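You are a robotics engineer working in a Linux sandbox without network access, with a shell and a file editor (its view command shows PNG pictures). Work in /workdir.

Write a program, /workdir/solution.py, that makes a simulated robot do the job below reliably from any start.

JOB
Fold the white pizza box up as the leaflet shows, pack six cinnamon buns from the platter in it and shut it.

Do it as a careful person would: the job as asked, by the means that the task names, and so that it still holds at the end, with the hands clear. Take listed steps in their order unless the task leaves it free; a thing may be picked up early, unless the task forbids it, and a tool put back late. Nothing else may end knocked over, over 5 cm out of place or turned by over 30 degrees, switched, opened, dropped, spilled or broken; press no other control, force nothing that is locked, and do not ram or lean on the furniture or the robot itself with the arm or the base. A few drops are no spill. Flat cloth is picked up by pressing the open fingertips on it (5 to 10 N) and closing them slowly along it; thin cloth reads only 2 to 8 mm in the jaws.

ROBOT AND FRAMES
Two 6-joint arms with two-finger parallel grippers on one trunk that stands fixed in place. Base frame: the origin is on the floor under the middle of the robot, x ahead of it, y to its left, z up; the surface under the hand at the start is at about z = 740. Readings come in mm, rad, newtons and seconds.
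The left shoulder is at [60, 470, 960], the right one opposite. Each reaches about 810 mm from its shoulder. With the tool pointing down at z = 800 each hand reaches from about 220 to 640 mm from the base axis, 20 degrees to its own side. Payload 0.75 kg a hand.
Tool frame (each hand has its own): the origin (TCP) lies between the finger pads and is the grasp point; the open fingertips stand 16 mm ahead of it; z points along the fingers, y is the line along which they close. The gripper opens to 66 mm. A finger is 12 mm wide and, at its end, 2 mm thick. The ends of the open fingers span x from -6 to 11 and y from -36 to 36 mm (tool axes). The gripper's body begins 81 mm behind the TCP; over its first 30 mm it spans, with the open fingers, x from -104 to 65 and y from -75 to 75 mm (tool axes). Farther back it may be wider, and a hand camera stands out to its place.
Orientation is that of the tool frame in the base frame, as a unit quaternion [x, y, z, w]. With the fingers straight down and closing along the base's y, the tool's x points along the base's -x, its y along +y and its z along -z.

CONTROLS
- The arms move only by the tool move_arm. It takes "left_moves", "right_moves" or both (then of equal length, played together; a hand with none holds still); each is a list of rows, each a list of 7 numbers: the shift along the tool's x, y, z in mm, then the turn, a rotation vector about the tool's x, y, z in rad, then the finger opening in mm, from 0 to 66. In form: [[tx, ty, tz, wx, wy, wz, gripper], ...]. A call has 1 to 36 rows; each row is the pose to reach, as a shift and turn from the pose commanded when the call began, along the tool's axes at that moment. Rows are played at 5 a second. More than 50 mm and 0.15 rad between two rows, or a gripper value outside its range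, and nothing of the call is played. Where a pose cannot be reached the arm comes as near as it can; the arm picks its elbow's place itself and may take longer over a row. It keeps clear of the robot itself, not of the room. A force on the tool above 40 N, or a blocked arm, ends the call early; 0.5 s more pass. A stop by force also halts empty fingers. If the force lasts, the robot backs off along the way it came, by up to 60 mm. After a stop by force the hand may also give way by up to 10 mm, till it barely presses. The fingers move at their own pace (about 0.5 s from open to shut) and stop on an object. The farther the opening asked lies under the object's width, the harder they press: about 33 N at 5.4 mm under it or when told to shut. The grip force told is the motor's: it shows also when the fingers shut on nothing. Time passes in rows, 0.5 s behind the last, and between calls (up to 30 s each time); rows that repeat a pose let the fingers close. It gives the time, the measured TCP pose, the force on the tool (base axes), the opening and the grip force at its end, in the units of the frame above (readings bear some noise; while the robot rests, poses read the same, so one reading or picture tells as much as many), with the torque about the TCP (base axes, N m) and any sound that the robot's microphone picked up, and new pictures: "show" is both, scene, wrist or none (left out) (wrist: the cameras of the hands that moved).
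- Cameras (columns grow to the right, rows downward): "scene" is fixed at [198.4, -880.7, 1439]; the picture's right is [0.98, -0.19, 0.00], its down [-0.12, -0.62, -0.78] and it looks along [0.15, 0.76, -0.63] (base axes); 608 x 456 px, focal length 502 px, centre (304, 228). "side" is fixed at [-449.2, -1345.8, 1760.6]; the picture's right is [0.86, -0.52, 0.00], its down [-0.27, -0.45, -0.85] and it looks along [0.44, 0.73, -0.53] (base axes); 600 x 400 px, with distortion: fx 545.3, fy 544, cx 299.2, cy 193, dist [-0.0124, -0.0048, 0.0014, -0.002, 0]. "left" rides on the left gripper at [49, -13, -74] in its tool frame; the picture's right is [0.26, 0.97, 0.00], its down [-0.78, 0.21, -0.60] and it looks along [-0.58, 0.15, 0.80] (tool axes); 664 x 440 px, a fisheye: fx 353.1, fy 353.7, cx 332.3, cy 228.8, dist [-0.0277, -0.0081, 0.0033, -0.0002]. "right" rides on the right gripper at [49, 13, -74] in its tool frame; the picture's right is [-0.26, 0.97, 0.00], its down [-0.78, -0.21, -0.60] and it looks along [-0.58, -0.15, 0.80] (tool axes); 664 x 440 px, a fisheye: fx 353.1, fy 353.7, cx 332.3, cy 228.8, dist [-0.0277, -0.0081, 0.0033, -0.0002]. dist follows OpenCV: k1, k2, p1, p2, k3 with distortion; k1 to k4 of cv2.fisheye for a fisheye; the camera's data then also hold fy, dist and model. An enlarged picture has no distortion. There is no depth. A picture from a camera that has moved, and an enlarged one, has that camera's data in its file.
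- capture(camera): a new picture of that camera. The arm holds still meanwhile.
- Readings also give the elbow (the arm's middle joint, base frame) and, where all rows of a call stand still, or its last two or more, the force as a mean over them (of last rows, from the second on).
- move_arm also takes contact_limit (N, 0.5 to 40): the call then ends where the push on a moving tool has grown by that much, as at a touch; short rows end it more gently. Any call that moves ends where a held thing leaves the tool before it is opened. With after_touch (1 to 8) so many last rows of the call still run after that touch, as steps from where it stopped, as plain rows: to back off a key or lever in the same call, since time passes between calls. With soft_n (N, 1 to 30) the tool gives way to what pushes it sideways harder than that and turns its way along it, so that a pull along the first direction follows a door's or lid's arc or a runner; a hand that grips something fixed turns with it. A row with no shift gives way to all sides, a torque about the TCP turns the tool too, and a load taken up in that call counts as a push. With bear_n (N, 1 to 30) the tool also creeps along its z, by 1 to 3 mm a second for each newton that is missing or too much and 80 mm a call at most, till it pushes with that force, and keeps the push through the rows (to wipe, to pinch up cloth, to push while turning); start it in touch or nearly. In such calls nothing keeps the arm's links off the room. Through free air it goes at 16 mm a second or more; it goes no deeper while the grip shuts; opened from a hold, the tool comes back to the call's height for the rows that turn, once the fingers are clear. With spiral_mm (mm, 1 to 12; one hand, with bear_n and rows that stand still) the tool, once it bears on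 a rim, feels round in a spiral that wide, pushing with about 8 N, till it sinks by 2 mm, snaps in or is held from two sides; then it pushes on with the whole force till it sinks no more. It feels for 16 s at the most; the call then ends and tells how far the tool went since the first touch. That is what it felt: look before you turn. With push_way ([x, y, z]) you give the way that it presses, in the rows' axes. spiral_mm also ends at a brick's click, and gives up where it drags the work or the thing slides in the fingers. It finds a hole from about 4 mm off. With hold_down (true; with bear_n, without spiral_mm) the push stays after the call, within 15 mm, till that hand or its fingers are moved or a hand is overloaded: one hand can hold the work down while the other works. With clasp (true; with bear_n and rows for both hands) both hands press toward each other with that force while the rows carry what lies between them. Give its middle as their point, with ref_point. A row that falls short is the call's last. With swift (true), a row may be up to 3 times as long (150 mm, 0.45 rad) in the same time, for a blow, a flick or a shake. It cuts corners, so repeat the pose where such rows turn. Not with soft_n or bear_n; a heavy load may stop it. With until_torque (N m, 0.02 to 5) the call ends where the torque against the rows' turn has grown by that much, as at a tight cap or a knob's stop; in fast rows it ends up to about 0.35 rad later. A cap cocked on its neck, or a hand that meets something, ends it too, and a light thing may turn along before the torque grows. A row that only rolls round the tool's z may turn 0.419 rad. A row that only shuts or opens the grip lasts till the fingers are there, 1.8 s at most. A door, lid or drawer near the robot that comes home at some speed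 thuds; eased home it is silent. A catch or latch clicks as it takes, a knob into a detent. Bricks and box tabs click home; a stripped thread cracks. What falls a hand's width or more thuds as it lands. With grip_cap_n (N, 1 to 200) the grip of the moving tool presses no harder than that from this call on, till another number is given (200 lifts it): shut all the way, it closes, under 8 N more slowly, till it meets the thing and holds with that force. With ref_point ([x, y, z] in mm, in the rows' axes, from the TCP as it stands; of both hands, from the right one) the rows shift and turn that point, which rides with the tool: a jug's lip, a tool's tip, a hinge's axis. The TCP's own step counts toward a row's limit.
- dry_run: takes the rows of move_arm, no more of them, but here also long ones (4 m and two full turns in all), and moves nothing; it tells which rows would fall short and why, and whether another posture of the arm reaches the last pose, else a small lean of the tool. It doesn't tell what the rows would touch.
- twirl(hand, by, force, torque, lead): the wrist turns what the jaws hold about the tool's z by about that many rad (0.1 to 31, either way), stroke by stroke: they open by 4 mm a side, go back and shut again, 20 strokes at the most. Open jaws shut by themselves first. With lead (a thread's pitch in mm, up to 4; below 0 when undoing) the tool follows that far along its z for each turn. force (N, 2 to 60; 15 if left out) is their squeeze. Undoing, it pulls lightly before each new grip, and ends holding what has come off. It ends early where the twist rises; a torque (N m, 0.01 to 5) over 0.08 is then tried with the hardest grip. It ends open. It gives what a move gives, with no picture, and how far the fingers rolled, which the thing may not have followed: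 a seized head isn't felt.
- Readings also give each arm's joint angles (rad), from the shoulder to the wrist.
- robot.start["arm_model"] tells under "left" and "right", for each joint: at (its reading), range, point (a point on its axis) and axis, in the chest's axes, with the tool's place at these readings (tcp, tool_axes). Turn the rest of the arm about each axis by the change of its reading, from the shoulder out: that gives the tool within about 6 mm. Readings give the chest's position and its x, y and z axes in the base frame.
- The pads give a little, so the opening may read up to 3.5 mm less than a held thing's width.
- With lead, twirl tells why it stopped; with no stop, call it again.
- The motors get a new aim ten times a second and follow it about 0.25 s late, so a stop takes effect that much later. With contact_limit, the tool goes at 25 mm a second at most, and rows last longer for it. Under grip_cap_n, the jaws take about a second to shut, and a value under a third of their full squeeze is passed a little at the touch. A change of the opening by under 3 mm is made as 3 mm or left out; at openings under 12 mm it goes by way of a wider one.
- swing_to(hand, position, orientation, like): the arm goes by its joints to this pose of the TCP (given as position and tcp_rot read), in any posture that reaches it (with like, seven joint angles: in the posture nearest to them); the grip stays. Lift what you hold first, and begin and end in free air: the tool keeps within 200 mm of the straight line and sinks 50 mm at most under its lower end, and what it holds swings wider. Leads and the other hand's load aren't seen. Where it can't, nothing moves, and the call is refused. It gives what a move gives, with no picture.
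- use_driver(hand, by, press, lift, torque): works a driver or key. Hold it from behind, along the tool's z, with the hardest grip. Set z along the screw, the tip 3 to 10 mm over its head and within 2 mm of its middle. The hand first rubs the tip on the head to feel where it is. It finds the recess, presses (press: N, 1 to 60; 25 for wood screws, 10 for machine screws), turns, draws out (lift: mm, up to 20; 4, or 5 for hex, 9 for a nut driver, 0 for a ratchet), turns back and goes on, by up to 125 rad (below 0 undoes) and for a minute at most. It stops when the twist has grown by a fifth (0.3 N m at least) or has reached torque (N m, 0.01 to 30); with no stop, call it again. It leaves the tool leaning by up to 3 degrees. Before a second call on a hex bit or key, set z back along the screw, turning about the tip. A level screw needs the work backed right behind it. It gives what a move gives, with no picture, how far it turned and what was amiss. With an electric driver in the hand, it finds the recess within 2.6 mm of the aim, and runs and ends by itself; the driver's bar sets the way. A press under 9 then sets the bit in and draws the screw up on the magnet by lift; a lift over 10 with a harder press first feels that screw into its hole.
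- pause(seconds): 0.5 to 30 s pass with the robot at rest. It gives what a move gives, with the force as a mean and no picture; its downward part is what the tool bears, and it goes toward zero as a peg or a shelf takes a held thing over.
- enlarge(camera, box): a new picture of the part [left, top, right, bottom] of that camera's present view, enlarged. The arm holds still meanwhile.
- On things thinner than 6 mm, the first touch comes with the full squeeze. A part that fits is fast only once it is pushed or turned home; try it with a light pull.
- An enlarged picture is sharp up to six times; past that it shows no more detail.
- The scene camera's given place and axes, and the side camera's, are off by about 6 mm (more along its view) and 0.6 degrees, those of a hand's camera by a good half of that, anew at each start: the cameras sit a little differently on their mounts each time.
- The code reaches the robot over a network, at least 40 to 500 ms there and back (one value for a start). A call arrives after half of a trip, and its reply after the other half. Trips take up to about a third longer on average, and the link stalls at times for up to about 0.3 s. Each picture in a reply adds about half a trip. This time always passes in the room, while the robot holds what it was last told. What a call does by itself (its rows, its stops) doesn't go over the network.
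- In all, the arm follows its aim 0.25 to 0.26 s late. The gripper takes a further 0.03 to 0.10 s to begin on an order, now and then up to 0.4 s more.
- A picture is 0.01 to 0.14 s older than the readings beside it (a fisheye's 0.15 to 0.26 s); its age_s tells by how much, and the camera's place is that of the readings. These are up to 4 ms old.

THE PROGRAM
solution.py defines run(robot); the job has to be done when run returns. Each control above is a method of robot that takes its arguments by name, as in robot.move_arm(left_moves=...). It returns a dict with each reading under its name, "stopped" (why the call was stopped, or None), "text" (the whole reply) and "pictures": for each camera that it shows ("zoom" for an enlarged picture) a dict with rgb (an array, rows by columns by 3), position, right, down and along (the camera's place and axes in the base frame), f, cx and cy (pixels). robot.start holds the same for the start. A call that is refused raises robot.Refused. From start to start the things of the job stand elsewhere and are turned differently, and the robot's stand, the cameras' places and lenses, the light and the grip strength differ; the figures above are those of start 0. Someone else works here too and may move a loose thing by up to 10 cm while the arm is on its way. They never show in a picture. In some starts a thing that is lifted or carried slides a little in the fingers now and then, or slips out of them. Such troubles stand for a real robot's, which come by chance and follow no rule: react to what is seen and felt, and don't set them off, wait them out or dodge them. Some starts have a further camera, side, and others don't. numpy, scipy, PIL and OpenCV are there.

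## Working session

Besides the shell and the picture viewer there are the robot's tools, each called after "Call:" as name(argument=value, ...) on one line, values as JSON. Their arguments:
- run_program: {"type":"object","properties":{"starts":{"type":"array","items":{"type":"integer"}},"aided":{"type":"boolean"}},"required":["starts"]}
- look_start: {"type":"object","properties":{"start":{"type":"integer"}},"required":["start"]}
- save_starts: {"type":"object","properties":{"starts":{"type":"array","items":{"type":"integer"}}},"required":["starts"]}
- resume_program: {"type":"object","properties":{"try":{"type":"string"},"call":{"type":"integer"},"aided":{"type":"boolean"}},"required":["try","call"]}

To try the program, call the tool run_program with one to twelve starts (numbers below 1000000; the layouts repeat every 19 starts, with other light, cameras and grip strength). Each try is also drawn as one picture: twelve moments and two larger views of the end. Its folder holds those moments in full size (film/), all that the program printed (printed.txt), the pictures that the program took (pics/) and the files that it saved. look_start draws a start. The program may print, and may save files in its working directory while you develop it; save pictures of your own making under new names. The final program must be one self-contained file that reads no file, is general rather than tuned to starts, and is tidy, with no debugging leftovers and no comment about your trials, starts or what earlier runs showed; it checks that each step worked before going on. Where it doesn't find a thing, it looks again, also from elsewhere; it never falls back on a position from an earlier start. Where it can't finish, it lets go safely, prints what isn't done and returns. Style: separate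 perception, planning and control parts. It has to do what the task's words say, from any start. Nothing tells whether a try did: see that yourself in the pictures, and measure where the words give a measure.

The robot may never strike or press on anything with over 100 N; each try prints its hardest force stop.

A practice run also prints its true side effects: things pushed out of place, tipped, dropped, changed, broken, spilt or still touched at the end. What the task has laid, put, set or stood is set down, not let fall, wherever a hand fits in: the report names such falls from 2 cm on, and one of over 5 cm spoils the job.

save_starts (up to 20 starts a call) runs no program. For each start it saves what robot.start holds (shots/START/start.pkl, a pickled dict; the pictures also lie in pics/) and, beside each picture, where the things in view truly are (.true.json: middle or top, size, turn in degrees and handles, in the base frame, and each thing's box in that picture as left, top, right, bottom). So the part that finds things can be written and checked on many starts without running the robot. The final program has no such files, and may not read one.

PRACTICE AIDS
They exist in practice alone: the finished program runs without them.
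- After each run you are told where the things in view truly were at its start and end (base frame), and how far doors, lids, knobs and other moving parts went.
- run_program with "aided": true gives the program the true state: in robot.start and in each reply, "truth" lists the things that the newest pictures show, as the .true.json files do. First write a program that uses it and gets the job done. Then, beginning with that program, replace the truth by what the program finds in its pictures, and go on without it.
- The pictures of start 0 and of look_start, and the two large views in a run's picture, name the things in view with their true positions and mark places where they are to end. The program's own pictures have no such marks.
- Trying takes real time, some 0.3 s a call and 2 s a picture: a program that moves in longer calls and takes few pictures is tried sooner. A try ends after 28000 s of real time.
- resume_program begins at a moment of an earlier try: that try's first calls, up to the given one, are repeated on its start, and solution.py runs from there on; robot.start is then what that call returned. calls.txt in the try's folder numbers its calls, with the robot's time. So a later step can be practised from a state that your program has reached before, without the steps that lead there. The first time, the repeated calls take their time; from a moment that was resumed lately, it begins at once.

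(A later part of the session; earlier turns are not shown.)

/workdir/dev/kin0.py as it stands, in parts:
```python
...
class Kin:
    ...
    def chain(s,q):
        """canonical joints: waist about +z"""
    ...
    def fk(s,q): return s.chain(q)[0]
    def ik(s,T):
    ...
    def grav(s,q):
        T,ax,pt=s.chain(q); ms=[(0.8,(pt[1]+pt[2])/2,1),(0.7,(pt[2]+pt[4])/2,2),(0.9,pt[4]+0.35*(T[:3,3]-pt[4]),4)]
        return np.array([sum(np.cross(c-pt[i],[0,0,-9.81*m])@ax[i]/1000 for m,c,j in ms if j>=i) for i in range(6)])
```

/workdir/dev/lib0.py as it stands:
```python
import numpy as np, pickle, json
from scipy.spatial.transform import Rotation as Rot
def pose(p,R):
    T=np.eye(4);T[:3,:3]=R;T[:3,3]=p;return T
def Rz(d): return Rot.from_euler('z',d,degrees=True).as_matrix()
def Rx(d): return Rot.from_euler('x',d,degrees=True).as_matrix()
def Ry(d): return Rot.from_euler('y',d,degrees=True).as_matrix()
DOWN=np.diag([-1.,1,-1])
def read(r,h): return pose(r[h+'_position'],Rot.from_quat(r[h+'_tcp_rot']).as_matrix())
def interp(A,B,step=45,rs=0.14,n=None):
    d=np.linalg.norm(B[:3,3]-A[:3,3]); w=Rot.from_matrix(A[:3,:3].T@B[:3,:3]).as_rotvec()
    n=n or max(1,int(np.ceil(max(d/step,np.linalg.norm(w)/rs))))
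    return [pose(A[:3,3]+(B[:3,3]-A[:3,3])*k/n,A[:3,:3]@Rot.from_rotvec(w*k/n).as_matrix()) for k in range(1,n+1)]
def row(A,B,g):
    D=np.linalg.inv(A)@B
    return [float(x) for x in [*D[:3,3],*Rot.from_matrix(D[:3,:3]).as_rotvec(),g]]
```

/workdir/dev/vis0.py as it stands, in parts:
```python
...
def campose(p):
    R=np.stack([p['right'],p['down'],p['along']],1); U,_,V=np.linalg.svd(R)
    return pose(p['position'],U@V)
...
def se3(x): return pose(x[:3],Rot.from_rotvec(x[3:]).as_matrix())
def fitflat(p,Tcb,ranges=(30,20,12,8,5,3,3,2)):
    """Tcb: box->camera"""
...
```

```bash
cd /workdir
cat > dev/arm0.py <<'EOF'
from kin0 import *
np.set_printoptions(suppress=True,precision=1,linewidth=170)
BAND=np.array([3,11.5,10.5,4,4,5])/1000.
SAG=np.array([0,2.6,3.2,10,12,0])/1000.
KP=np.array([200,300,300,60,100,30.])
LOG=open('log.txt','w')
def log(*a): print(*a,file=LOG,flush=True)
TIP=np.array([0,0,16.])
class Arm:
    def __init__(s,robot,h,off=np.zeros(6),C=None):
        s.robot=robot;s.h=h;s.K=Kin(h);s.off=np.array(off,float);s.r=robot.start
        s.q=s.K.ik(read(s.r,h)); s.dir=np.zeros(6); s.g=s.r[h+'_finger_gap']
        s.C=s.K.fk(s.q-SAG*s.K.grav(s.q)) if C is None else C
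        s.goal=s.true(); s.bias=np.zeros(6); s.F=np.zeros(3)
    def true(s): return s.K.fk(s.q+s.off)
    def cmds(s,poses,forces):
        out=[];qp=s.K.ik(s.goal)-s.off
        for P,F in zip(poses,forces):
            q=s.K.ik(P)-s.off; d=q-qp
            s.dir=np.where(abs(d)>0.0006,np.sign(d),s.dir); qp=np.where(abs(d)>0.0006,q,qp)
            T,ax,pt=s.K.chain(q); tau=np.cross(ax,(T[:3,3]+T[:3,2]*16-pt)/1000)@F
            out.append(s.K.fk(q-SAG*s.K.grav(q)+BAND*s.dir+tau/KP+s.bias))
        return out
    def rows(s,poses,grips=None,F=None):
        n=len(poses); grips=np.broadcast_to(s.g if grips is None else grips,n); forces=np.broadcast_to(np.zeros(3) if F is None else F,(n,3))
        Cs=s.cmds(poses,forces); rows=[row(s.C,C,float(np.clip(g,0,66))) for C,g in zip(Cs,grips)]
        s.C=Cs[-1];s.goal=poses[-1];s.g=grips[-1]
        return rows
    def upd(s,r,tag=''):
        s.r=r;s.q=s.K.ik(read(r,s.h)); T=s.true()
        log(tag,s.h[0],'t%.0f'%r['t'],'err',T[:3,3]-s.goal[:3,3],'F',np.array(r[s.h+'_force']),'gap',r[s.h+'_finger_gap'],r[s.h+'_grasp_force'],r['stopped'] or '',[l for l in r['text'].split('\n') if 'ound' in l or 'heard' in l] or '',angles(r) if r.get('pictures') else '')
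        return r
    def play(s,poses,grips=None,F=None,tag='',**kw):
        return s.upd(s.robot.move_arm(**{s.h+'_moves':s.rows(poses,grips,F)},**kw),tag)
    def go(s,G,g=None,step=30,rs=0.1,F=None,tag='',**kw):
        P=interp(s.goal,G,step,rs)
        while len(P)>35: s.play(P[:35],g,F); P=P[35:]
        return s.play(P+[G],g,F,tag,**kw)
    def settle(s,tol=0.7,n=3):
        for i in range(n):
            if np.linalg.norm(s.true()[:3,3]-s.goal[:3,3])<tol: break
            e=s.K.ik(s.goal)-s.off-s.q
            s.dir=np.where(abs(e)>0.0008,np.sign(e),s.dir); 
            s.bias+=e*0.8
            s.play([s.goal]*2,tag='settle')
def angles(r):
    T=r.get('truth') or []
    o=[]
    for t in T:
        n=t['name']
        if n=='white pizza box': o.append('box %s %s tilt %s'%(t['centre'],t['yaw'],t['tilt']))
        elif 'now' in t and abs(t['now'])>0.5: o.append('%s %.0f'%(''.join(w[0] for w in n.split()[3:]),t['now']))
    return ' | '.join(o)
def boxframe(r):
    b=[t for t in r['truth'] if t['name']=='white pizza box'][0]
    return pose([b['centre'][0],b['centre'][1],740],Rz(b['yaw']+180))
def tool(B,tip,R,at=(0,0,16)):
    """pose whose tool point `at` lies at box-frame point tip, R in box frame"""
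    return B@pose(np.array(tip,float)-R@np.array(at,float),R)
def zoom(robot,X,half=110,cam='scene'):
    p=robot.start['pictures'][cam] if cam in robot.start['pictures'] else SC[cam]
    d=X-p['position']; z=d@p['along']; q=np.array([p['f']*(d@p['right'])/z+p['cx'],p['f']*(d@p['down'])/z+p['cy']]); w=half*p['f']/z
    r=robot.enlarge(camera=cam,box=[int(q[0]-w),int(q[1]-w*.75),int(q[0]+w),int(q[1]+w*.75)]); log('   zoom',angles(r)); return r
EOF
cat > dev/mont.py <<'EOF'
import sys,glob
from PIL import Image
run=sorted(glob.glob('/workdir/runs/*'))[-1] if len(sys.argv)<5 else glob.glob('/workdir/runs/%s*'%sys.argv[4])[0]
pat=sys.argv[1]; cols=int(sys.argv[2]); sel=sys.argv[3] if len(sys.argv)>3 else ':'
fs=sorted(f for p in pat.split(',') for f in glob.glob(run+'/pics/*%s*.png'%p) if '/000_' not in f)
fs=eval('fs[%s]'%sel) if ':' in sel else [fs[int(i)] for i in sel.split(',')]
W=min(608,1500//cols);H=W*3//4
M=Image.new('RGB',(W*cols,H*((len(fs)+cols-1)//cols)))
for i,f in enumerate(fs):
    im=Image.open(f); im.thumbnail((W,H),Image.LANCZOS); M.paste(im,((i%cols)*W,(i//cols)*H))
M.save('/tmp/m.png'); print([f.split('/')[-1][:-4] for f in fs])
EOF
cat > solution.py <<'EOF'
import sys; sys.path.insert(0,'/workdir/dev')
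from arm0 import *
def run(robot):
    B=boxframe(robot.start)
    R=Arm(robot,'right',np.radians([0,-.22,.34,-.53,.08,1.27]))
    # tool y along +u: camera side toward -v
    R0=Rz(90)@DOWN   # tool y = -u
    log(R0)
    d=7
    def P(z,tilt,gap,du=0):
        return tool(B,[-101.5+d+du,0,2.8+z],Ry(tilt)@R0,(0,-gap/2,16))
    R.go(P(40,-2.4,66),66,tag='above'); R.go(P(8,-2.4,66),step=8); R.settle()
    zoom(robot,B[:3,3]+[-120,0,20])
    R.go(P(0,-2.4,66),step=3,tag='touch')
    for f in (3,6,9,12):
        R.play([P(0,-2.4,66)]*3,F=[0,0,-f],tag='press%d'%f); log('   ',1000*(R.K.ik(R.C)-R.q),R.r['right_mean force'])
    F=[0,0,-8]
    for g in (63,60,57):
        R.play([P(0,-2.4,g)]*2,g,F=F,tag='close',show='wrist')
    zoom(robot,B[:3,3]+[-120,0,20])
    for t in (5,15,25,35):
        R.go(P(0,t,57),57,rs=0.04,F=F,tag='tilt%d'%t)
        zoom(robot,B[:3,3]+[-120,0,20])
    R.play([P(0,35,66)]*2,66,F=F,tag='open')
    R.go(P(60,35,66),tag='up')
    zoom(robot,B[:3,3]+[-120,0,20])
EOF
```

```text
(no output)
```

Call:
run_program(starts=[12], aided=true)

```text
start 12: the program ran to its end; ended at 34 s after 26 calls; force stops 0; side effects: none; picture: runs/005_start12/film.png
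truly, at the start (base frame, mm): white pizza box middle [437.0, -230.0, 741.0], turned -178.0 degrees; cinnamon bun middle [392.0, 38.0, 762.0], turned 165.0 degrees; white pizza box inside top [437.0, -231.0, 743.0], turned -178.0 degrees; cinnamon bun middle [561.0, 63.0, 762.0], turned 73.0 degrees; cinnamon bun middle [477.0, 50.0, 762.0], turned -61.0 degrees; cinnamon bun middle [548.0, 146.0, 762.0], turned 6.0 degrees; cinnamon bun middle [380.0, 121.0, 762.0], turned 98.0 degrees; cinnamon bun middle [464.0, 133.0, 762.0], turned -128.0 degrees; white pizza box right front ear middle [305.0, -122.0, 741.0], turned to -0.0 degrees (shut 90.0, open 0.0); white pizza box right side middle [309.0, -234.0, 741.0], turned to 0.0 degrees (shut 90.0, open 0.0); white pizza box front wall middle [433.0, -116.0, 741.0], turned to -0.0 degrees (shut 90.0, open 0.0); white pizza box wall top middle [432.0, -86.0, 741.0], turned to -0.0 degrees (shut 90.0, open 0.0); white pizza box inner wall middle [431.0, -57.0, 741.0], turned to -0.0 degrees (shut 90.0, open 0.0); white pizza box right back ear middle [314.0, -347.0, 741.0], turned to 0.0 degrees (shut 90.0, open 0.0); white pizza box back wall middle [441.0, -343.0, 741.0], turned to -0.0 degrees (shut 90.0, open 0.0); platter middle [470.0, 92.0, 745.0], turned -82.0 degrees
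truly, at the end (base frame, mm): white pizza box middle [439.0, -229.0, 742.0], turned -178.0 degrees; cinnamon bun middle [392.0, 38.0, 762.0], turned 165.0 degrees; white pizza box inside top [439.0, -231.0, 743.0], turned -178.0 degrees; cinnamon bun middle [561.0, 63.0, 762.0], turned 73.0 degrees; cinnamon bun middle [477.0, 50.0, 762.0], turned -61.0 degrees; cinnamon bun middle [548.0, 146.0, 762.0], turned 6.0 degrees; cinnamon bun middle [380.0, 121.0, 762.0], turned 98.0 degrees; cinnamon bun middle [464.0, 133.0, 762.0], turned -128.0 degrees; white pizza box right side middle [311.0, -234.0, 742.0], turned to 1.8 degrees (shut 90.0, open 0.0); white pizza box right front ear middle [307.0, -122.0, 742.0], turned to 0.0 degrees (shut 90.0, open 0.0); white pizza box right back ear middle [316.0, -347.0, 742.0], turned to 0.0 degrees (shut 90.0, open 0.0); white pizza box front wall middle [434.0, -116.0, 742.0], turned to 0.0 degrees (shut 90.0, open 0.0); white pizza box back wall middle [444.0, -342.0, 742.0], turned to 0.0 degrees (shut 90.0, open 0.0); white pizza box wall top middle [433.0, -86.0, 742.0], turned to -0.0 degrees (shut 90.0, open 0.0); white pizza box inner wall middle [432.0, -57.0, 742.0], turned to -0.0 degrees (shut 90.0, open 0.0); white pizza box right lid wing middle [331.0, -458.0, 742.0], turned to 0.0 degrees (shut 90.0, open 0.0)
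truly, parts that move: white pizza box right front ear turns from 90 (shut) to 0 (open) degrees: -0 at the start, -0 to -0 on the way, 0 at the end; white pizza box right side turns from 90 (shut) to 0 (open) degrees: 0 at the start, 0 to 8.7 on the way, 1.8 at the end; white pizza box front wall turns from 90 (shut) to 0 (open) degrees: -0 at the start, -0 to -0 on the way, 0 at the end; white pizza box wall top turns from 90 (shut) to 0 (open) degrees: -0 at the start, -0 to -0 on the way, -0 at the end; white pizza box inner wall turns from 90 (shut) to 0 (open) degrees: -0 at the start, -0 to -0 on the way, -0 at the end; white pizza box right back ear turns from 90 (shut) to 0 (open) degrees: 0 at the start, 0 to 0 on the way, 0 at the end; white pizza box back wall turns from 90 (shut) to 0 (open) degrees: -0 at the start, -0 to -0 on the way, 0 at the end; white pizza box right lid wing turns from 90 (shut) to 0 (open) degrees: 0 at the start, 0 to 0 on the way, 0 at the end
```

```bash
cd /workdir; cat $(ls -d runs/* | tail -1)/log.txt; python3 dev/mont.py zoom,right 4
```

```text
[[-0. -1.  0.]
 [-1.  0.  0.]
 [ 0.  0. -1.]]
above r t4 err [-1.  -1.9 -2.4] F [0.  2.2 3.6] gap 66.0 0.0   
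 r t6 err [-1.4 -2.1 -2.4] F [1.3 1.9 3.6] gap 66.0 0.0   
settle r t7 err [2.1 1.6 1.7] F [-0.5 -0.3 -5.9] gap 66.0 0.0   
settle r t8 err [-3.  -3.3 -2.2] F [1.6 1.2 3.6] gap 66.0 0.0   
settle r t10 err [0.5 1.3 1.2] F [-2.  -1.7 -4.8] gap 66.0 0.0   
   zoom box [437.0, -230.0, 741.0] -178.0 tilt 0
touch r t12 err [2.6 3.1 1.8] F [-5.  -2.7  4. ] gap 66.0 0.0   
press3 r t13 err [2.9 2.3 0.9] F [-4.7 -4.2  4.3] gap 66.0 0.2   
    [ -1.1  -3.4 -15.2   3.2   0.9  -9.5] [-5.34, -4.63, 5.08]
press6 r t15 err [2.9 2.3 0.8] F [-1.2 -2.5  7.7] gap 66.0 0.1   
    [ -1.1  -0.3 -13.6   3.4   1.4  -9.5] [-2.13, -1.94, 7.22]
press9 r t16 err [3.  2.3 0.6] F [-4.7 -3.4 10. ] gap 66.0 0.1   
    [ 0.2  1.  -8.4 -0.8 -3.6 -3.1] [-5.04, -3.71, 9.37]
press12 r t17 err [3.  2.4 0.6] F [-1.8 -2.1 12.3] gap 66.0 0.1   
    [-0.   4.4 -6.4 -0.6 -3.5 -3.3] [-2.11, -1.66, 11.7]
close r t18 err [1.7 2.  0.7] F [-6.2 -3.5  8. ] gap 63.6 1.7   box [436.0, -229.0, 741.0] -178.0 tilt 0
close r t20 err [0.4 2.2 0.8] F [-3.2 -2.2  9.4] gap 60.2 2.7   box [438.0, -229.0, 741.0] -178.0 tilt 0
close r t21 err [-1.2  2.1  0.8] F [-8.3 -4.4  9.5] gap 59.6 7.2   box [438.0, -229.0, 741.0] -178.0 tilt 0
   zoom box [438.0, -229.0, 741.0] -178.0 tilt 0
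tilt5 r t24 err [-0.9  1.8  1. ] F [-7.2 -6.6 10.5] gap 59.4 7.1   
   zoom box [438.0, -229.0, 741.0] -178.0 tilt 0 | rs 9
tilt15 r t26 err [0.4 2.  0.9] F [-7.6 -4.5 10.2] gap 56.8 0.0   
   zoom box [438.0, -229.0, 741.0] -178.0 tilt 0 | rs 2
tilt25 r t28 err [0.5 1.8 1. ] F [-8.5 -5.3  9. ] gap 56.8 0.1   
   zoom box [438.0, -229.0, 741.0] -178.0 tilt 0 | rs 2
tilt35 r t31 err [1.1 1.6 1.3] F [-9.4 -4.6  9.4] gap 56.6 0.0   
   zoom box [438.0, -229.0, 741.0] -178.0 tilt 0 | rs 2
open r t32 err [1.8 1.9 1.2] F [8.2 4.4 1.4] gap 65.0 0.1   
up r t34 err [2.4 1.5 0.9] F [-1.2 -1.2 -6.4] gap 65.6 0.1   
   zoom box [439.0, -229.0, 742.0] -178.0 tilt 0 | rs 2
['007_zoom', '015_right', '016_right', '017_right', '018_zoom', '021_zoom', '023_zoom', '025_zoom', '028_zoom', '032_zoom']
```

View /tmp/m.png

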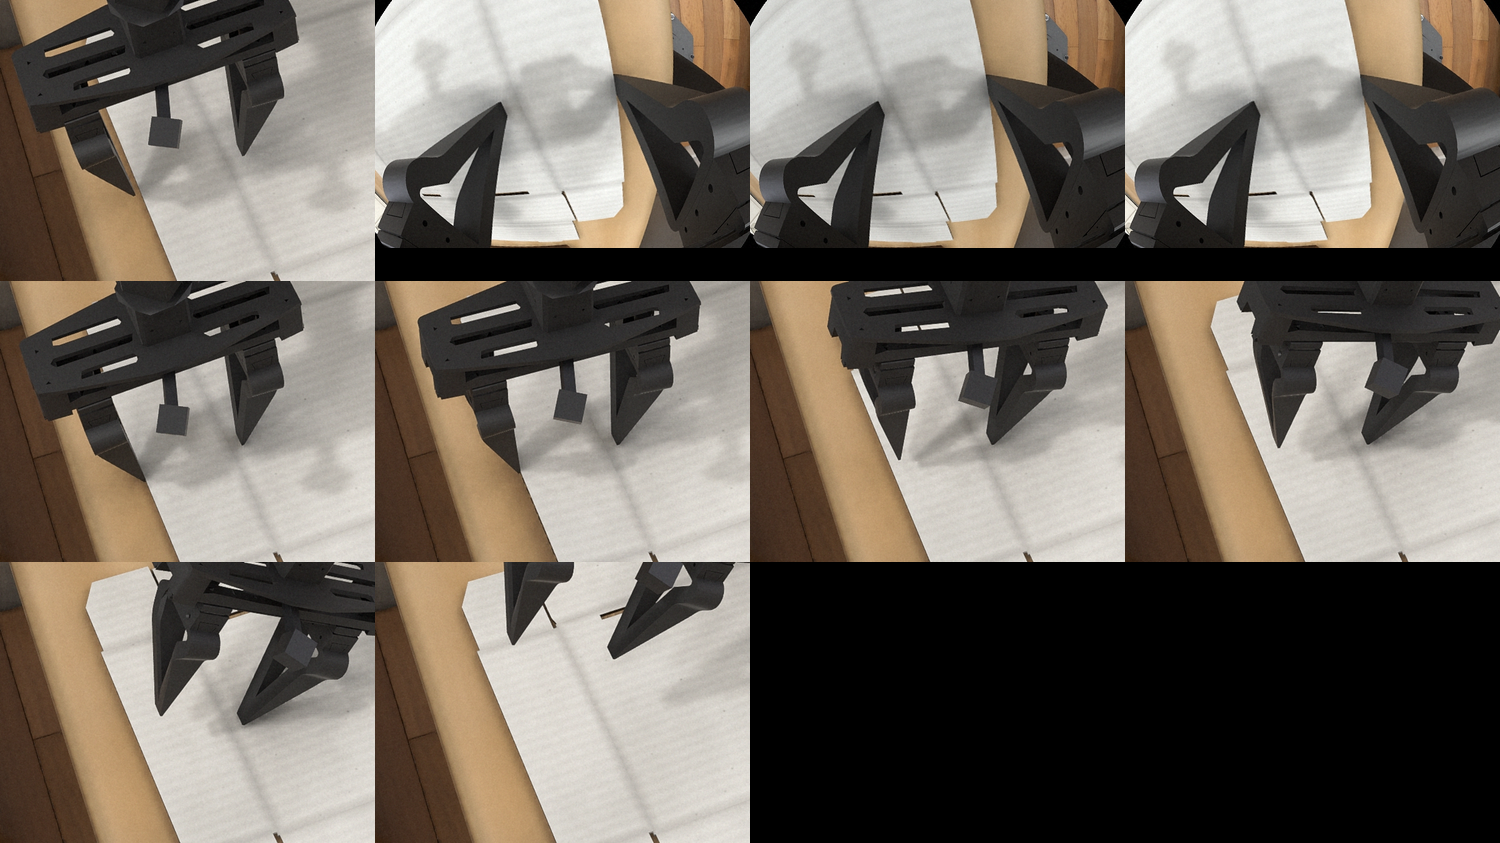

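```bash
cd /workdir; sed -i "s/,angles(r) if r.get('pictures') else '')/,angles(r))/" dev/arm0.py; cat > solution.py <<'EOF'
import sys; sys.path.insert(0,'/workdir/dev')
from arm0 import *
import arm0
def run(robot):
    B=boxframe(robot.start); c=B[:3,3]
    rng=np.random.default_rng(1); rec={'left':[],'right':[]}
    park={'left':pose([300,300,1000],DOWN),'right':pose([330,-520,1000],DOWN)}
    for h in ('left','right'):
        robot.swing_to(hand=h,position=list(park[h][:3,3]),orientation=[0,1,0,0])
    for h in ('right','left'):
        K=Kin(h); C=park[h]; i=0
        while i<48:
            if i%3==0:
                if h=='right': R=Rz(rng.uniform(-70,130))@Ry(rng.uniform(-25,30))@Rx(rng.uniform(-30,30))@DOWN; p=c+[rng.uniform(-120,30),rng.uniform(-200,120),rng.uniform(90,190)]
                else: R=Rz(rng.uniform(-75,-45))@Ry(-rng.uniform(0,60))@Rz(rng.uniform(90,270)*0+rng.uniform(-100,100))@DOWN; p=c+[rng.uniform(-80,30),rng.uniform(30,260),rng.uniform(100,200)]
                p[0]=max(p[0],290)
                G=pose(p,R)
            else:
                G=pose(C[:3,3]+rng.normal(size=3)*12,Rot.from_rotvec(rng.normal(size=3)*0.06).as_matrix()@C[:3,:3])
            P=interp(C,G,*((40,0.12) if i%3==0 else (6,0.03)))
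            Q=[K.ik(x) for x in P]
            if len(P)>34 or G[2,3]<815 or any(q is None or q[2]<0.5 or q[4]<0.3 or q[4]>2.05 or abs(q[5])>2.8 or abs(q[3])>2 for q in Q):
                if i%3 and rng.random()<0.02: i+=1
                continue
            rows=[row(C,x,66) for x in P]; rows+=[rows[-1]]
            r=robot.move_arm(**{h+'_moves':rows},show='wrist' if i%3==2 else 'none')
            rec[h].append((G,([C]+P)[-2],dict(r))); C=G; i+=1
        robot.swing_to(hand=h,position=list(park[h][:3,3]),orientation=[0,1,0,0])
    pickle.dump((dict(robot.start),rec),open('rec.pkl','wb'))
EOF
```

```text
(no output)
```

Call:
run_program(starts=[1,6,13], aided=true)

```text
start 1: the program ran to its end; ended at 234 s after 100 calls; force stops 0; side effects: none; picture: runs/006_start1/film.png
truly, at the start (base frame, mm): white pizza box middle [468.0, -180.0, 741.0], turned 175.0 degrees; cinnamon bun middle [445.0, 190.0, 762.0], turned -135.0 degrees; white pizza box inside top [468.0, -182.0, 743.0], turned 175.0 degrees; cinnamon bun middle [530.0, 191.0, 762.0], turned -1.0 degrees; cinnamon bun middle [360.0, 189.0, 762.0], turned 91.0 degrees; cinnamon bun middle [446.0, 106.0, 762.0], turned -68.0 degrees; cinnamon bun middle [361.0, 105.0, 762.0], turned 158.0 degrees; cinnamon bun middle [531.0, 107.0, 762.0], turned 66.0 degrees; white pizza box right front ear middle [350.0, -57.0, 741.0], turned to -0.0 degrees (shut 90.0, open 0.0); white pizza box right side middle [340.0, -169.0, 741.0], turned to 0.0 degrees (shut 90.0, open 0.0); white pizza box front wall middle [477.0, -67.0, 741.0], turned to -0.0 degrees (shut 90.0, open 0.0); white pizza box wall top middle [480.0, -37.0, 741.0], turned to -0.0 degrees (shut 90.0, open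 0.0); white pizza box inner wall middle [482.0, -8.0, 741.0], turned to -0.0 degrees (shut 90.0, open 0.0); platter middle [445.0, 148.0, 745.0], turned -89.0 degrees; white pizza box right back ear middle [331.0, -281.0, 741.0], turned to 0.0 degrees (shut 90.0, open 0.0); white pizza box back wall middle [458.0, -293.0, 741.0], turned to -0.0 degrees (shut 90.0, open 0.0)
truly, at the end (base frame, mm): white pizza box middle [468.0, -180.0, 741.0], turned 175.0 degrees; cinnamon bun middle [445.0, 190.0, 762.0], turned -135.0 degrees; white pizza box inside top [468.0, -182.0, 743.0], turned 175.0 degrees; cinnamon bun middle [530.0, 191.0, 762.0], turned -1.0 degrees; cinnamon bun middle [360.0, 189.0, 762.0], turned 91.0 degrees; cinnamon bun middle [446.0, 106.0, 762.0], turned -68.0 degrees; cinnamon bun middle [361.0, 105.0, 762.0], turned 158.0 degrees; cinnamon bun middle [531.0, 107.0, 762.0], turned 66.0 degrees; white pizza box lid flap middle [441.0, -504.0, 741.0], turned to 0.0 degrees (shut 90.0, open 0.0); white pizza box right lid wing middle [332.0, -394.0, 741.0], turned to 0.0 degrees (shut 90.0, open 0.0); white pizza box lid middle [449.0, -400.0, 741.0], turned to 0.0 degrees (shut 90.0, open 0.0); platter middle [445.0, 148.0, 745.0], turned -89.0 degrees; white pizza box right back ear middle [331.0, -281.0, 741.0], turned to 0.0 degrees (shut 90.0, open 0.0); white pizza box left lid wing middle [566.0, -414.0, 741.0], turned to 0.0 degrees (shut 90.0, open 0.0); white pizza box back wall middle [458.0, -293.0, 741.0], turned to -0.0 degrees (shut 90.0, open 0.0); white pizza box left back ear middle [586.0, -303.0, 741.0], turned to 0.0 degrees (shut 90.0, open 0.0)
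truly, parts that move: white pizza box right front ear turns from 90 (shut) to 0 (open) degrees: -0 at the start, -0 to -0 on the way, -0 at the end; white pizza box right side turns from 90 (shut) to 0 (open) degrees: 0 at the start, 0 to 0 on the way, 0 at the end; white pizza box front wall turns from 90 (shut) to 0 (open) degrees: -0 at the start, -0 to -0 on the way, -0 at the end; white pizza box wall top turns from 90 (shut) to 0 (open) degrees: -0 at the start, -0 to -0 on the way, -0 at the end; white pizza box inner wall turns from 90 (shut) to 0 (open) degrees: -0 at the start, -0 to -0 on the way, -0 at the end; white pizza box right back ear turns from 90 (shut) to 0 (open) degrees: 0 at the start, 0 to 0 on the way, 0 at the end; white pizza box back wall turns from 90 (shut) to 0 (open) degrees: -0 at the start, -0 to -0 on the way, -0 at the end; white pizza box lid flap turns from 90 (shut) to 0 (open) degrees: 0 at the start, 0 to 0 on the way, 0 at the end

start 6: the program ran to its end; ended at 204 s after 100 calls; force stops 0; side effects: none; picture: runs/006_start6/film.png
truly, at the start (base frame, mm): white pizza box middle [343.0, -222.0, 741.0], turned -175.0 degrees; cinnamon bun middle [255.0, 185.0, 762.0], turned 93.0 degrees; white pizza box inside top [343.0, -223.0, 743.0], turned -175.0 degrees; cinnamon bun middle [339.0, 189.0, 762.0], turned -133.0 degrees; cinnamon bun middle [424.0, 193.0, 762.0], turned 1.0 degrees; cinnamon bun middle [259.0, 101.0, 762.0], turned 160.0 degrees; cinnamon bun middle [429.0, 110.0, 762.0], turned 68.0 degrees; cinnamon bun middle [344.0, 105.0, 762.0], turned -66.0 degrees; white pizza box inner wall middle [328.0, -50.0, 741.0], turned to -0.0 degrees (shut 90.0, open 0.0);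 white pizza box wall top middle [330.0, -79.0, 741.0], turned to -0.0 degrees (shut 90.0, open 0.0); white pizza box front wall middle [333.0, -109.0, 741.0], turned to -0.0 degrees (shut 90.0, open 0.0); white pizza box left front ear middle [461.0, -98.0, 741.0], turned to -0.0 degrees (shut 90.0, open 0.0); white pizza box right front ear middle [206.0, -121.0, 741.0], turned to -0.0 degrees (shut 90.0, open 0.0); platter middle [342.0, 147.0, 745.0], turned -87.0 degrees; white pizza box left side middle [471.0, -210.0, 741.0], turned to 0.0 degrees (shut 90.0, open 0.0); white pizza box right side middle [216.0, -233.0, 741.0], turned to 0.0 degrees (shut 90.0, open 0.0)
truly, at the end (base frame, mm): white pizza box middle [343.0, -222.0, 741.0], turned -175.0 degrees; cinnamon bun middle [255.0, 185.0, 762.0], turned 93.0 degrees; white pizza box inside top [343.0, -223.0, 743.0], turned -175.0 degrees; cinnamon bun middle [339.0, 189.0, 762.0], turned -133.0 degrees; cinnamon bun middle [424.0, 193.0, 762.0], turned 1.0 degrees; cinnamon bun middle [259.0, 101.0, 762.0], turned 160.0 degrees; cinnamon bun middle [429.0, 110.0, 762.0], turned 68.0 degrees; cinnamon bun middle [344.0, 105.0, 762.0], turned -66.0 degrees; white pizza box lid flap middle [372.0, -545.0, 741.0], turned to 0.0 degrees (shut 90.0, open 0.0); white pizza box lid middle [363.0, -442.0, 741.0], turned to 0.0 degrees (shut 90.0, open 0.0); white pizza box right lid wing middle [246.0, -456.0, 741.0], turned to 0.0 degrees (shut 90.0, open 0.0); platter middle [342.0, 147.0, 745.0], turned -87.0 degrees; white pizza box left lid wing middle [481.0, -435.0, 741.0], turned to 0.0 degrees (shut 90.0, open 0.0); white pizza box back wall middle [353.0, -334.0, 741.0], turned to -0.0 degrees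 (shut 90.0, open 0.0); white pizza box right back ear middle [226.0, -345.0, 741.0], turned to 0.0 degrees (shut 90.0, open 0.0); white pizza box left back ear middle [481.0, -322.0, 741.0], turned to 0.0 degrees (shut 90.0, open 0.0)
truly, parts that move: white pizza box inner wall turns from 90 (shut) to 0 (open) degrees: -0 at the start, -0 to -0 on the way, -0 at the end; white pizza box wall top turns from 90 (shut) to 0 (open) degrees: -0 at the start, -0 to -0 on the way, -0 at the end; white pizza box front wall turns from 90 (shut) to 0 (open) degrees: -0 at the start, -0 to -0 on the way, -0 at the end; white pizza box left front ear turns from 90 (shut) to 0 (open) degrees: -0 at the start, -0 to -0 on the way, -0 at the end; white pizza box right front ear turns from 90 (shut) to 0 (open) degrees: -0 at the start, -0 to -0 on the way, -0 at the end; white pizza box left side turns from 90 (shut) to 0 (open) degrees: 0 at the start, 0 to 0 on the way, 0 at the end; white pizza box right side turns from 90 (shut) to 0 (open) degrees: 0 at the start, 0 to 0 on the way, 0 at the end; white pizza box lid flap turns from 90 (shut) to 0 (open) degrees: 0 at the start, 0 to 0 on the way, 0 at the end

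start 13: the program ran to its end; ended at 215 s after 100 calls; force stops 0; side effects: none; picture: runs/006_start13/film.png
truly, at the start (base frame, mm): white pizza box middle [374.0, -222.0, 741.0], turned -180.0 degrees; cinnamon bun middle [458.0, 181.0, 762.0], turned -6.0 degrees; white pizza box inside top [374.0, -223.0, 743.0], turned -180.0 degrees; cinnamon bun middle [288.0, 195.0, 762.0], turned 86.0 degrees; cinnamon bun middle [366.0, 104.0, 762.0], turned -73.0 degrees; cinnamon bun middle [451.0, 98.0, 762.0], turned 61.0 degrees; cinnamon bun middle [282.0, 111.0, 762.0], turned 153.0 degrees; cinnamon bun middle [373.0, 188.0, 762.0], turned -140.0 degrees; platter middle [370.0, 146.0, 745.0], turned -94.0 degrees; white pizza box right front ear middle [246.0, -109.0, 741.0], turned to -0.0 degrees (shut 90.0, open 0.0); white pizza box wall top middle [374.0, -78.0, 741.0], turned to -0.0 degrees (shut 90.0, open 0.0); white pizza box front wall middle [374.0, -108.0, 741.0], turned to -0.0 degrees (shut 90.0, open 0.0); white pizza box inner wall middle [374.0, -49.0, 741.0], turned to -0.0 degrees (shut 90.0, open 0.0); white pizza box right side middle [246.0, -222.0, 741.0], turned to 0.0 degrees (shut 90.0, open 0.0); white pizza box left front ear middle [502.0, -109.0, 741.0], turned to -0.0 degrees (shut 90.0, open 0.0); white pizza box right back ear middle [246.0, -334.0, 741.0], turned to 0.0 degrees (shut 90.0, open 0.0)
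truly, at the end (base frame, mm): white pizza box middle [374.0, -222.0, 741.0], turned -180.0 degrees; cinnamon bun middle [458.0, 181.0, 762.0], turned -6.0 degrees; white pizza box inside top [374.0, -223.0, 743.0], turned -180.0 degrees; cinnamon bun middle [288.0, 195.0, 762.0], turned 86.0 degrees; cinnamon bun middle [366.0, 104.0, 762.0], turned -73.0 degrees; cinnamon bun middle [451.0, 98.0, 762.0], turned 61.0 degrees; cinnamon bun middle [282.0, 111.0, 762.0], turned 153.0 degrees; cinnamon bun middle [373.0, 188.0, 762.0], turned -140.0 degrees; white pizza box lid flap middle [374.0, -546.0, 741.0], turned to 0.0 degrees (shut 90.0, open 0.0); white pizza box lid middle [374.0, -443.0, 741.0], turned to 0.0 degrees (shut 90.0, open 0.0); white pizza box right lid wing middle [257.0, -446.0, 741.0], turned to 0.0 degrees (shut 90.0, open 0.0); platter middle [370.0, 146.0, 745.0], turned -94.0 degrees; white pizza box left lid wing middle [492.0, -446.0, 741.0], turned to 0.0 degrees (shut 90.0, open 0.0); white pizza box back wall middle [374.0, -335.0, 741.0], turned to -0.0 degrees (shut 90.0, open 0.0); white pizza box right back ear middle [246.0, -334.0, 741.0], turned to 0.0 degrees (shut 90.0, open 0.0); white pizza box left back ear middle [502.0, -334.0, 741.0], turned to 0.0 degrees (shut 90.0, open 0.0)
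truly, parts that move: white pizza box right front ear turns from 90 (shut) to 0 (open) degrees: -0 at the start, -0 to -0 on the way, -0 at the end; white pizza box wall top turns from 90 (shut) to 0 (open) degrees: -0 at the start, -0 to -0 on the way, -0 at the end; white pizza box front wall turns from 90 (shut) to 0 (open) degrees: -0 at the start, -0 to -0 on the way, -0 at the end; white pizza box inner wall turns from 90 (shut) to 0 (open) degrees: -0 at the start, -0 to -0 on the way, -0 at the end; white pizza box right side turns from 90 (shut) to 0 (open) degrees: 0 at the start, 0 to 0 on the way, 0 at the end; white pizza box left front ear turns from 90 (shut) to 0 (open) degrees: -0 at the start, -0 to -0 on the way, -0 at the end; white pizza box right back ear turns from 90 (shut) to 0 (open) degrees: 0 at the start, 0 to 0 on the way, 0 at the end; white pizza box lid flap turns from 90 (shut) to 0 (open) degrees: 0 at the start, 0 to 0 on the way, 0 at the end
```

```bash
cd /workdir
cat > dev/sag3.py <<'EOF'
import sys; sys.path.insert(0,'/workdir/dev')
from kin0 import *
import matplotlib
EOF
cat > dev/sag3.py <<'EOF'
import sys; sys.path.insert(0,'/workdir/dev')
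from kin0 import *
np.set_printoptions(suppress=True,precision=2,linewidth=170)
for s in (1,6,13):
  st,rec=pickle.load(open(f'runs/006_start{s}/rec.pkl','rb'))
  for h in rec:
    K=Kin(h);E=[];D=[];GG=[];MV=[];qp=None;Q=[]
    for G,Pv,r in rec[h]:
        q=K.ik(read(r,h)); qc=K.ik(G); E.append(1000*(q-qc)); D.append(qc-K.ik(Pv)); GG.append(K.grav(q)); MV.append(q-(q if qp is None else qp)); qp=q;Q.append(q)
    E,D,GG,MV,Q=map(np.array,(E,D,GG,MV,Q)); o=''
    for j in range(6):
        ok=(abs(MV[:,j])>0.004)&(np.sign(MV[:,j])==np.sign(D[:,j])); d=np.sign(D[:,j]); g=GG[:,j]
        A=np.c_[g,-d,-d*abs(g)][ok] if j==1 else np.c_[g,-d][ok]
        x=np.linalg.lstsq(A,E[ok,j],rcond=1e-6)[0]; o+=' | %s %.1f'%(x,(A@x-E[ok,j]).std())
    print(s,h[0],o)
    if s==6 and h=='right':
        for j in (1,2):
            ok=(abs(MV[:,j])>0.004)&(np.sign(MV[:,j])==np.sign(D[:,j]))
            for sg in (1,-1):
                k=ok&(np.sign(D[:,j])==sg); i=np.argsort(GG[k,j]); print('  j',j,sg,' '.join('%.1f:%.0f(%.0f)'%t for t in zip(GG[k,j][i],E[k,j][i],1000*D[k,j][i])))
EOF
python3 dev/sag3.py
cat > dev/cal2.py <<'EOF'
import sys; sys.path.insert(0,'/workdir/dev')
from vis0 import *
from kin0 import *
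from scipy.optimize import least_squares
np.set_printoptions(suppress=True,precision=2,linewidth=170)
for s in (1,6,13):
  st,rec=pickle.load(open(f'runs/006_start{s}/rec.pkl','rb'))
  b=[t for t in st['truth'] if t['name']=='white pizza box'][0]; B=pose([*b['centre'][:2],740],Rz(b['yaw']+180))
  for h in rec:
    K=Kin(h);O=[]
    for G,_,r in rec[h]:
        if not r.get('pictures'): continue
        p=r['pictures'][h]; C=campose(p); M=read(r,h); mount=np.linalg.inv(M)@C
        try: Tcb,Hs,res,pts=fitflat(p,np.linalg.inv(C)@B,(40,40,30,20,12,8,5,3,3,2))
        except Exception as e: continue
        if len(res)>70 and np.median(abs(res))<0.35: O.append((K.ik(M),Tcb,Hs,mount,M))
    dM=np.array([np.r_[(B@np.linalg.inv(o[1])@np.linalg.inv(o[3]))[:3,3]-o[4][:3,3],np.degrees(Rot.from_matrix((B@np.linalg.inv(o[1])@np.linalg.inv(o[3]))[:3,:3]@o[4][:3,:3].T).magnitude())] for o in O])
    print(s,h,len(O),'raw err mean',dM.mean(0),'sd',dM.std(0))
    def res(x,mode):
        r=[]
        for q,Tcb,Hs,mount,M in O:
            dq=x[:6].copy(); g=K.grav(q)
            if 'g' in mode: dq+=x[18:24]*g
            if 's' in mode: dq+=x[24:30]*np.tanh(g/0.05)
            T=K.fk(q+dq)@se3(x[12:18]); Mt=B@se3(x[6:12]*[1,1,0,0,0,1])@np.linalg.inv(Tcb)@np.linalg.inv(mount)
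            r.append(np.r_[T[:3,3]-Mt[:3,3],200*Rot.from_matrix(T[:3,:3]@Mt[:3,:3].T).as_rotvec()])
        return np.array(r)
    sig=np.r_[[.05]*6,[.4]*3,[.006]*3,[4]*3,[.007]*3,[0,.002,.004,.03,.03,0],[0,0,0,.01,.01,0]]
    for mode in ['','gs']:
        so=least_squares(lambda x:np.r_[res(x*sig,mode).ravel()/0.6,x],np.zeros(30),loss='soft_l1'); x=so.x*sig
        print('  ',mode,res(x,mode).std(0),'off',np.degrees(x[:6]),'mount',x[12:15],np.degrees(x[15:18]),np.degrees(x[[19,20,21,22,27,28]]) if mode else '')
EOF
python3 dev/cal2.py
```

```text
1 l  | [0.   4.27] 1.4 | [ 2.73 -6.53  2.66] 3.0 | [3.36 8.15] 6.4 | [6.21 2.6 ] 5.5 | [4.8  2.51] 5.1 | [0.   4.13] 4.8
1 r  | [0.   4.64] 2.0 | [2.77 3.62 1.19] 3.1 | [2.87 7.47] 5.3 | [18.98  2.13] 3.1 | [8.56 1.79] 4.0 | [0.   6.96] 4.0
6 l  | [0.   3.62] 1.9 | [2.62 1.51 1.52] 2.4 | [ 3.23 10.42] 4.7 | [-8.91  2.49] 6.2 | [6.6  2.71] 4.4 | [0.   5.79] 7.1
6 r  | [0.   5.95] 2.4 | [2.73 0.12 1.92] 2.3 | [3.2  6.97] 3.4 | [10.07  4.13] 4.0 | [13.92  1.24] 3.0 | [0.   7.36] 5.1
  j 1 1 2.5:4(8) 4.1:6(11) 4.1:2(10) 4.2:0(13) 4.2:-0(13) 4.5:3(4) 4.5:4(10) 4.6:5(16) 4.9:4(24) 5.1:7(10) 5.2:6(26) 5.3:8(11) 6.5:-0(43) 6.6:3(11) 6.6:2(28) 6.6:9(68) 6.9:9(26) 6.9:4(15) 7.7:6(40) 7.7:7(19)
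  j 1 -1 2.5:14(-17) 3.2:17(-46) 3.2:16(-17) 4.0:17(-13) 4.2:18(-4) 4.2:18(-10) 4.4:22(-5) 4.5:19(-8) 4.5:24(-17) 4.8:25(-14) 5.0:24(-121) 5.5:24(-12) 5.7:29(-24) 6.0:29(-12) 7.5:33(-10)
  j 2 1 1.6:0(20) 1.7:2(10) 2.0:-1(22) 2.2:3(1) 2.2:1(16) 2.3:2(67) 2.3:1(14) 2.3:3(2) 2.3:-1(88) 2.6:-1(50) 2.6:4(3) 2.6:-0(24) 2.6:3(25) 2.8:2(11) 2.9:4(5) 3.0:6(22) 3.0:-5(21) 3.1:1(27) 3.1:5(7) 3.1:2(78) 3.2:5(11) 3.2:-0(13) 3.3:5(42) 3.4:0(15)
  j 2 -1 2.4:13(-12) 2.4:17(-14) 2.4:12(-19) 3.0:14(-4) 3.0:28(-144) 3.1:10(-82) 3.1:20(-19) 3.1:16(-46) 3.1:14(-7) 3.1:22(-39) 3.2:12(-14) 3.2:21(-73) 3.3:15(-39) 3.3:18(-25)
13 l  | [0.   3.51] 1.6 | [ 2.77 12.86  0.15] 2.9 | [2.69 7.26] 6.3 | [30.14  3.14] 5.8 | [11.16  1.87] 4.9 | [0.   6.71] 6.5
13 r  | [0.   5.22] 2.0 | [2.95 0.97 1.86] 2.1 | [2.94 7.46] 3.0 | [13.34  2.83] 4.2 | [9.08 2.08] 2.8 | [0.  7.6] 5.0
1 left 13 raw err mean [-1.83  3.58 -0.33  4.94] sd [24.51  3.24  1.23  3.34]
    [23.65  2.37  0.97  3.9  14.08  7.14] off [ 0.86  0.31 -0.54 -1.36  1.88 -2.22] mount [-3.27  0.67 -0.73] [ 0.22  0.24 -0.03] 
   gs [23.7   2.35  0.97  3.93 13.99  7.13] off [ 0.88  0.54 -0.3  -1.39  1.78 -2.21] mount [-3.33  0.57 -0.52] [ 0.24  0.24 -0.03] [-0.03 -0.08  0.31  0.27  0.03  0.09]
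1 right 16 raw err mean [-0.11  4.17  5.4   3.45] sd [2.42 3.21 2.75 1.05]
    [0.75 1.5  0.83 2.69 0.58 0.68] off [ 1.27  0.6  -1.08 -3.17  1.14  2.9 ] mount [ 1.76  0.74 -4.95] [-0.14  0.24  0.04] 
   gs [0.71 1.37 0.67 2.65 0.64 0.62] off [ 1.3   1.16 -1.26 -3.2   1.09  2.88] mount [ 1.57  0.72 -5.38] [-0.17  0.25  0.04] [-0.06  0.02  0.35  0.01 -0.08 -0.1 ]
6 left 16 raw err mean [ 3.03  6.92 -0.73  5.89] sd [3.71 2.84 1.74 0.34]
    [0.94 0.54 1.04 0.33 0.65 0.51] off [ 1.73  0.19  0.39 -4.65 -0.57 -0.32] mount [ 1.97 -1.98 -4.83] [ 0.11 -0.24 -0.01] 
   gs [0.9  0.5  0.97 0.35 0.67 0.51] off [ 1.74  0.38 -0.4  -4.65 -0.29 -0.31] mount [ 1.97 -1.9  -4.96] [ 0.1  -0.24 -0.01] [-0.03  0.24 -0.22 -0.54  0.04 -0.21]
6 right 16 raw err mean [-5.    1.46 -4.25  6.1 ] sd [28.64  3.75  9.52  5.84]
    [29.86  3.34 10.58  5.7   7.15 18.38] off [ 1.04  0.34 -0.27 -3.33  0.55 -1.16] mount [-2.23  0.9   1.72] [ 0.25  0.09 -0.02] 
   gs [29.86  3.19 10.62  5.68  7.15 18.36] off [ 1.03  0.15  0.02 -3.32  0.55 -1.15] mount [-2.32  0.67  1.79] [ 0.26  0.1  -0.02] [ 0.03 -0.08  0.05 -0.96 -0.05  0.23]
13 left 15 raw err mean [-5.71 -3.82 -0.08  5.65] sd [2.61 1.65 1.15 0.37]
    [0.91 0.4  0.9  0.46 0.38 0.33] off [-0.95  0.41 -0.66  1.83 -0.11  3.8 ] mount [ 2.32  0.38 -0.82] [ 0.18 -0.13  0.05] 
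   gs [0.89 0.38 0.88 0.46 0.33 0.34] off [-0.96  0.5  -0.94  1.84 -0.2   3.79] mount [ 2.29  0.41 -0.69] [ 0.19 -0.15  0.05] [-0.01  0.09 -0.76  0.24  0.13  0.05]
13 right 16 raw err mean [ 2.3  -4.27  0.11  3.23] sd [3.28 4.54 2.69 0.14]
    [0.83 0.37 0.78 0.43 0.44 0.32] off [-0.27  0.23 -0.44  0.3   2.88  1.48] mount [-0.27 -0.28  2.69] [-0.03 -0.07  0.03] 
   gs [0.81 0.34 0.8  0.45 0.45 0.29] off [-0.28  0.27 -0.42  0.3   2.87  1.48] mount [-0.29 -0.3   2.66] [-0.02 -0.06  0.03] [-0.   -0.01 -0.1  -0.59 -0.01  0.13]
```

```bash
cd /workdir
python3 - <<'EOF'
s=open('/workdir/dev/arm0.py').read()
s=s.replace("BAND=np.array([3,11.5,10.5,4,4,5])/1000.","BAND=np.array([4.2,.5,0,3,2,6])/1000.\nBANDG=np.array([0,1.75,2.5,0,0,0])/1000.")
s=s.replace("SAG=np.array([0,2.6,3.2,10,12,0])","SAG=np.array([0,2.75,3.1,12,9,0])")
s=s.replace("KP=np.array([200,300,300,60,100,30.])","KP=np.array([200,360,320,80,110,30.])")
s=s.replace("out.append(s.K.fk(q-SAG*s.K.grav(q)+BAND*s.dir+tau/KP+s.bias))","g=s.K.grav(q); out.append(s.K.fk(q-SAG*g+(BAND+BANDG*abs(g+tau))*s.dir+tau/KP+s.bias))")
s=s.replace("""            s.dir=np.where(abs(e)>0.0008,np.sign(e),s.dir); 
            s.bias+=e*0.8
""","""            big=abs(e)>0.0008; same=np.sign(e)==s.dir
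            s.bias+=np.where(big&same,e*0.9,np.where(big,e*0.5,0)); s.dir=np.where(big,np.sign(e),s.dir)
""")
open('/workdir/dev/arm0.py','w').write(s)
EOF
cat > solution.py <<'EOF'
import sys; sys.path.insert(0,'/workdir/dev')
from arm0 import *
def run(robot):
    B=boxframe(robot.start)
    R=Arm(robot,'right',np.radians([0,-.22,.34,-.53,.08,1.27]))
    R0=Rz(90)@DOWN   # tool y = -u
    def P(z,tilt,gap,d):
        return tool(B,[-101.5+d,0,2.8+z],Ry(tilt)@R0,(0,-gap/2,16))
    for rep in range(3):
        d=5
        R.go(P(30,-2.4,66,d),66,tag='above'); R.go(P(6,-2.4,66,d),step=8); R.settle()
        R.go(P(0,-2.4,66,d),step=3,tag='touch')
        F=[0,0,-8]
        R.play([P(0,-2.4,66,d)]*2,F=F,tag='press')
        R.play([P(0,-2.4,63,d),P(0,-2.4,60,d),P(0,-2.4,58,d)],[63,60,57],F=F,tag='close')
        R.play([P(0,-2.4,58,d)]*2,0,F=F,tag='cap',grip_cap_n=8)
        for t in (0,3,6,10,15,20,30,40):
            R.go(P(0,t,58,d),0,rs=0.04,F=F,tag='tilt%d'%t)
            if R.r['right_finger_gap']<45: break
        zoom(robot,B[:3,3]+[-120,0,20])
        R.play([R.goal]*2,66,F=F,tag='open')
        R.go(pose([0,0,60],np.eye(3))@R.goal,tag='up')
        B=boxframe(zoom(robot,B[:3,3]+[-120,0,20]))
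EOF
```

```text
(no output)
```

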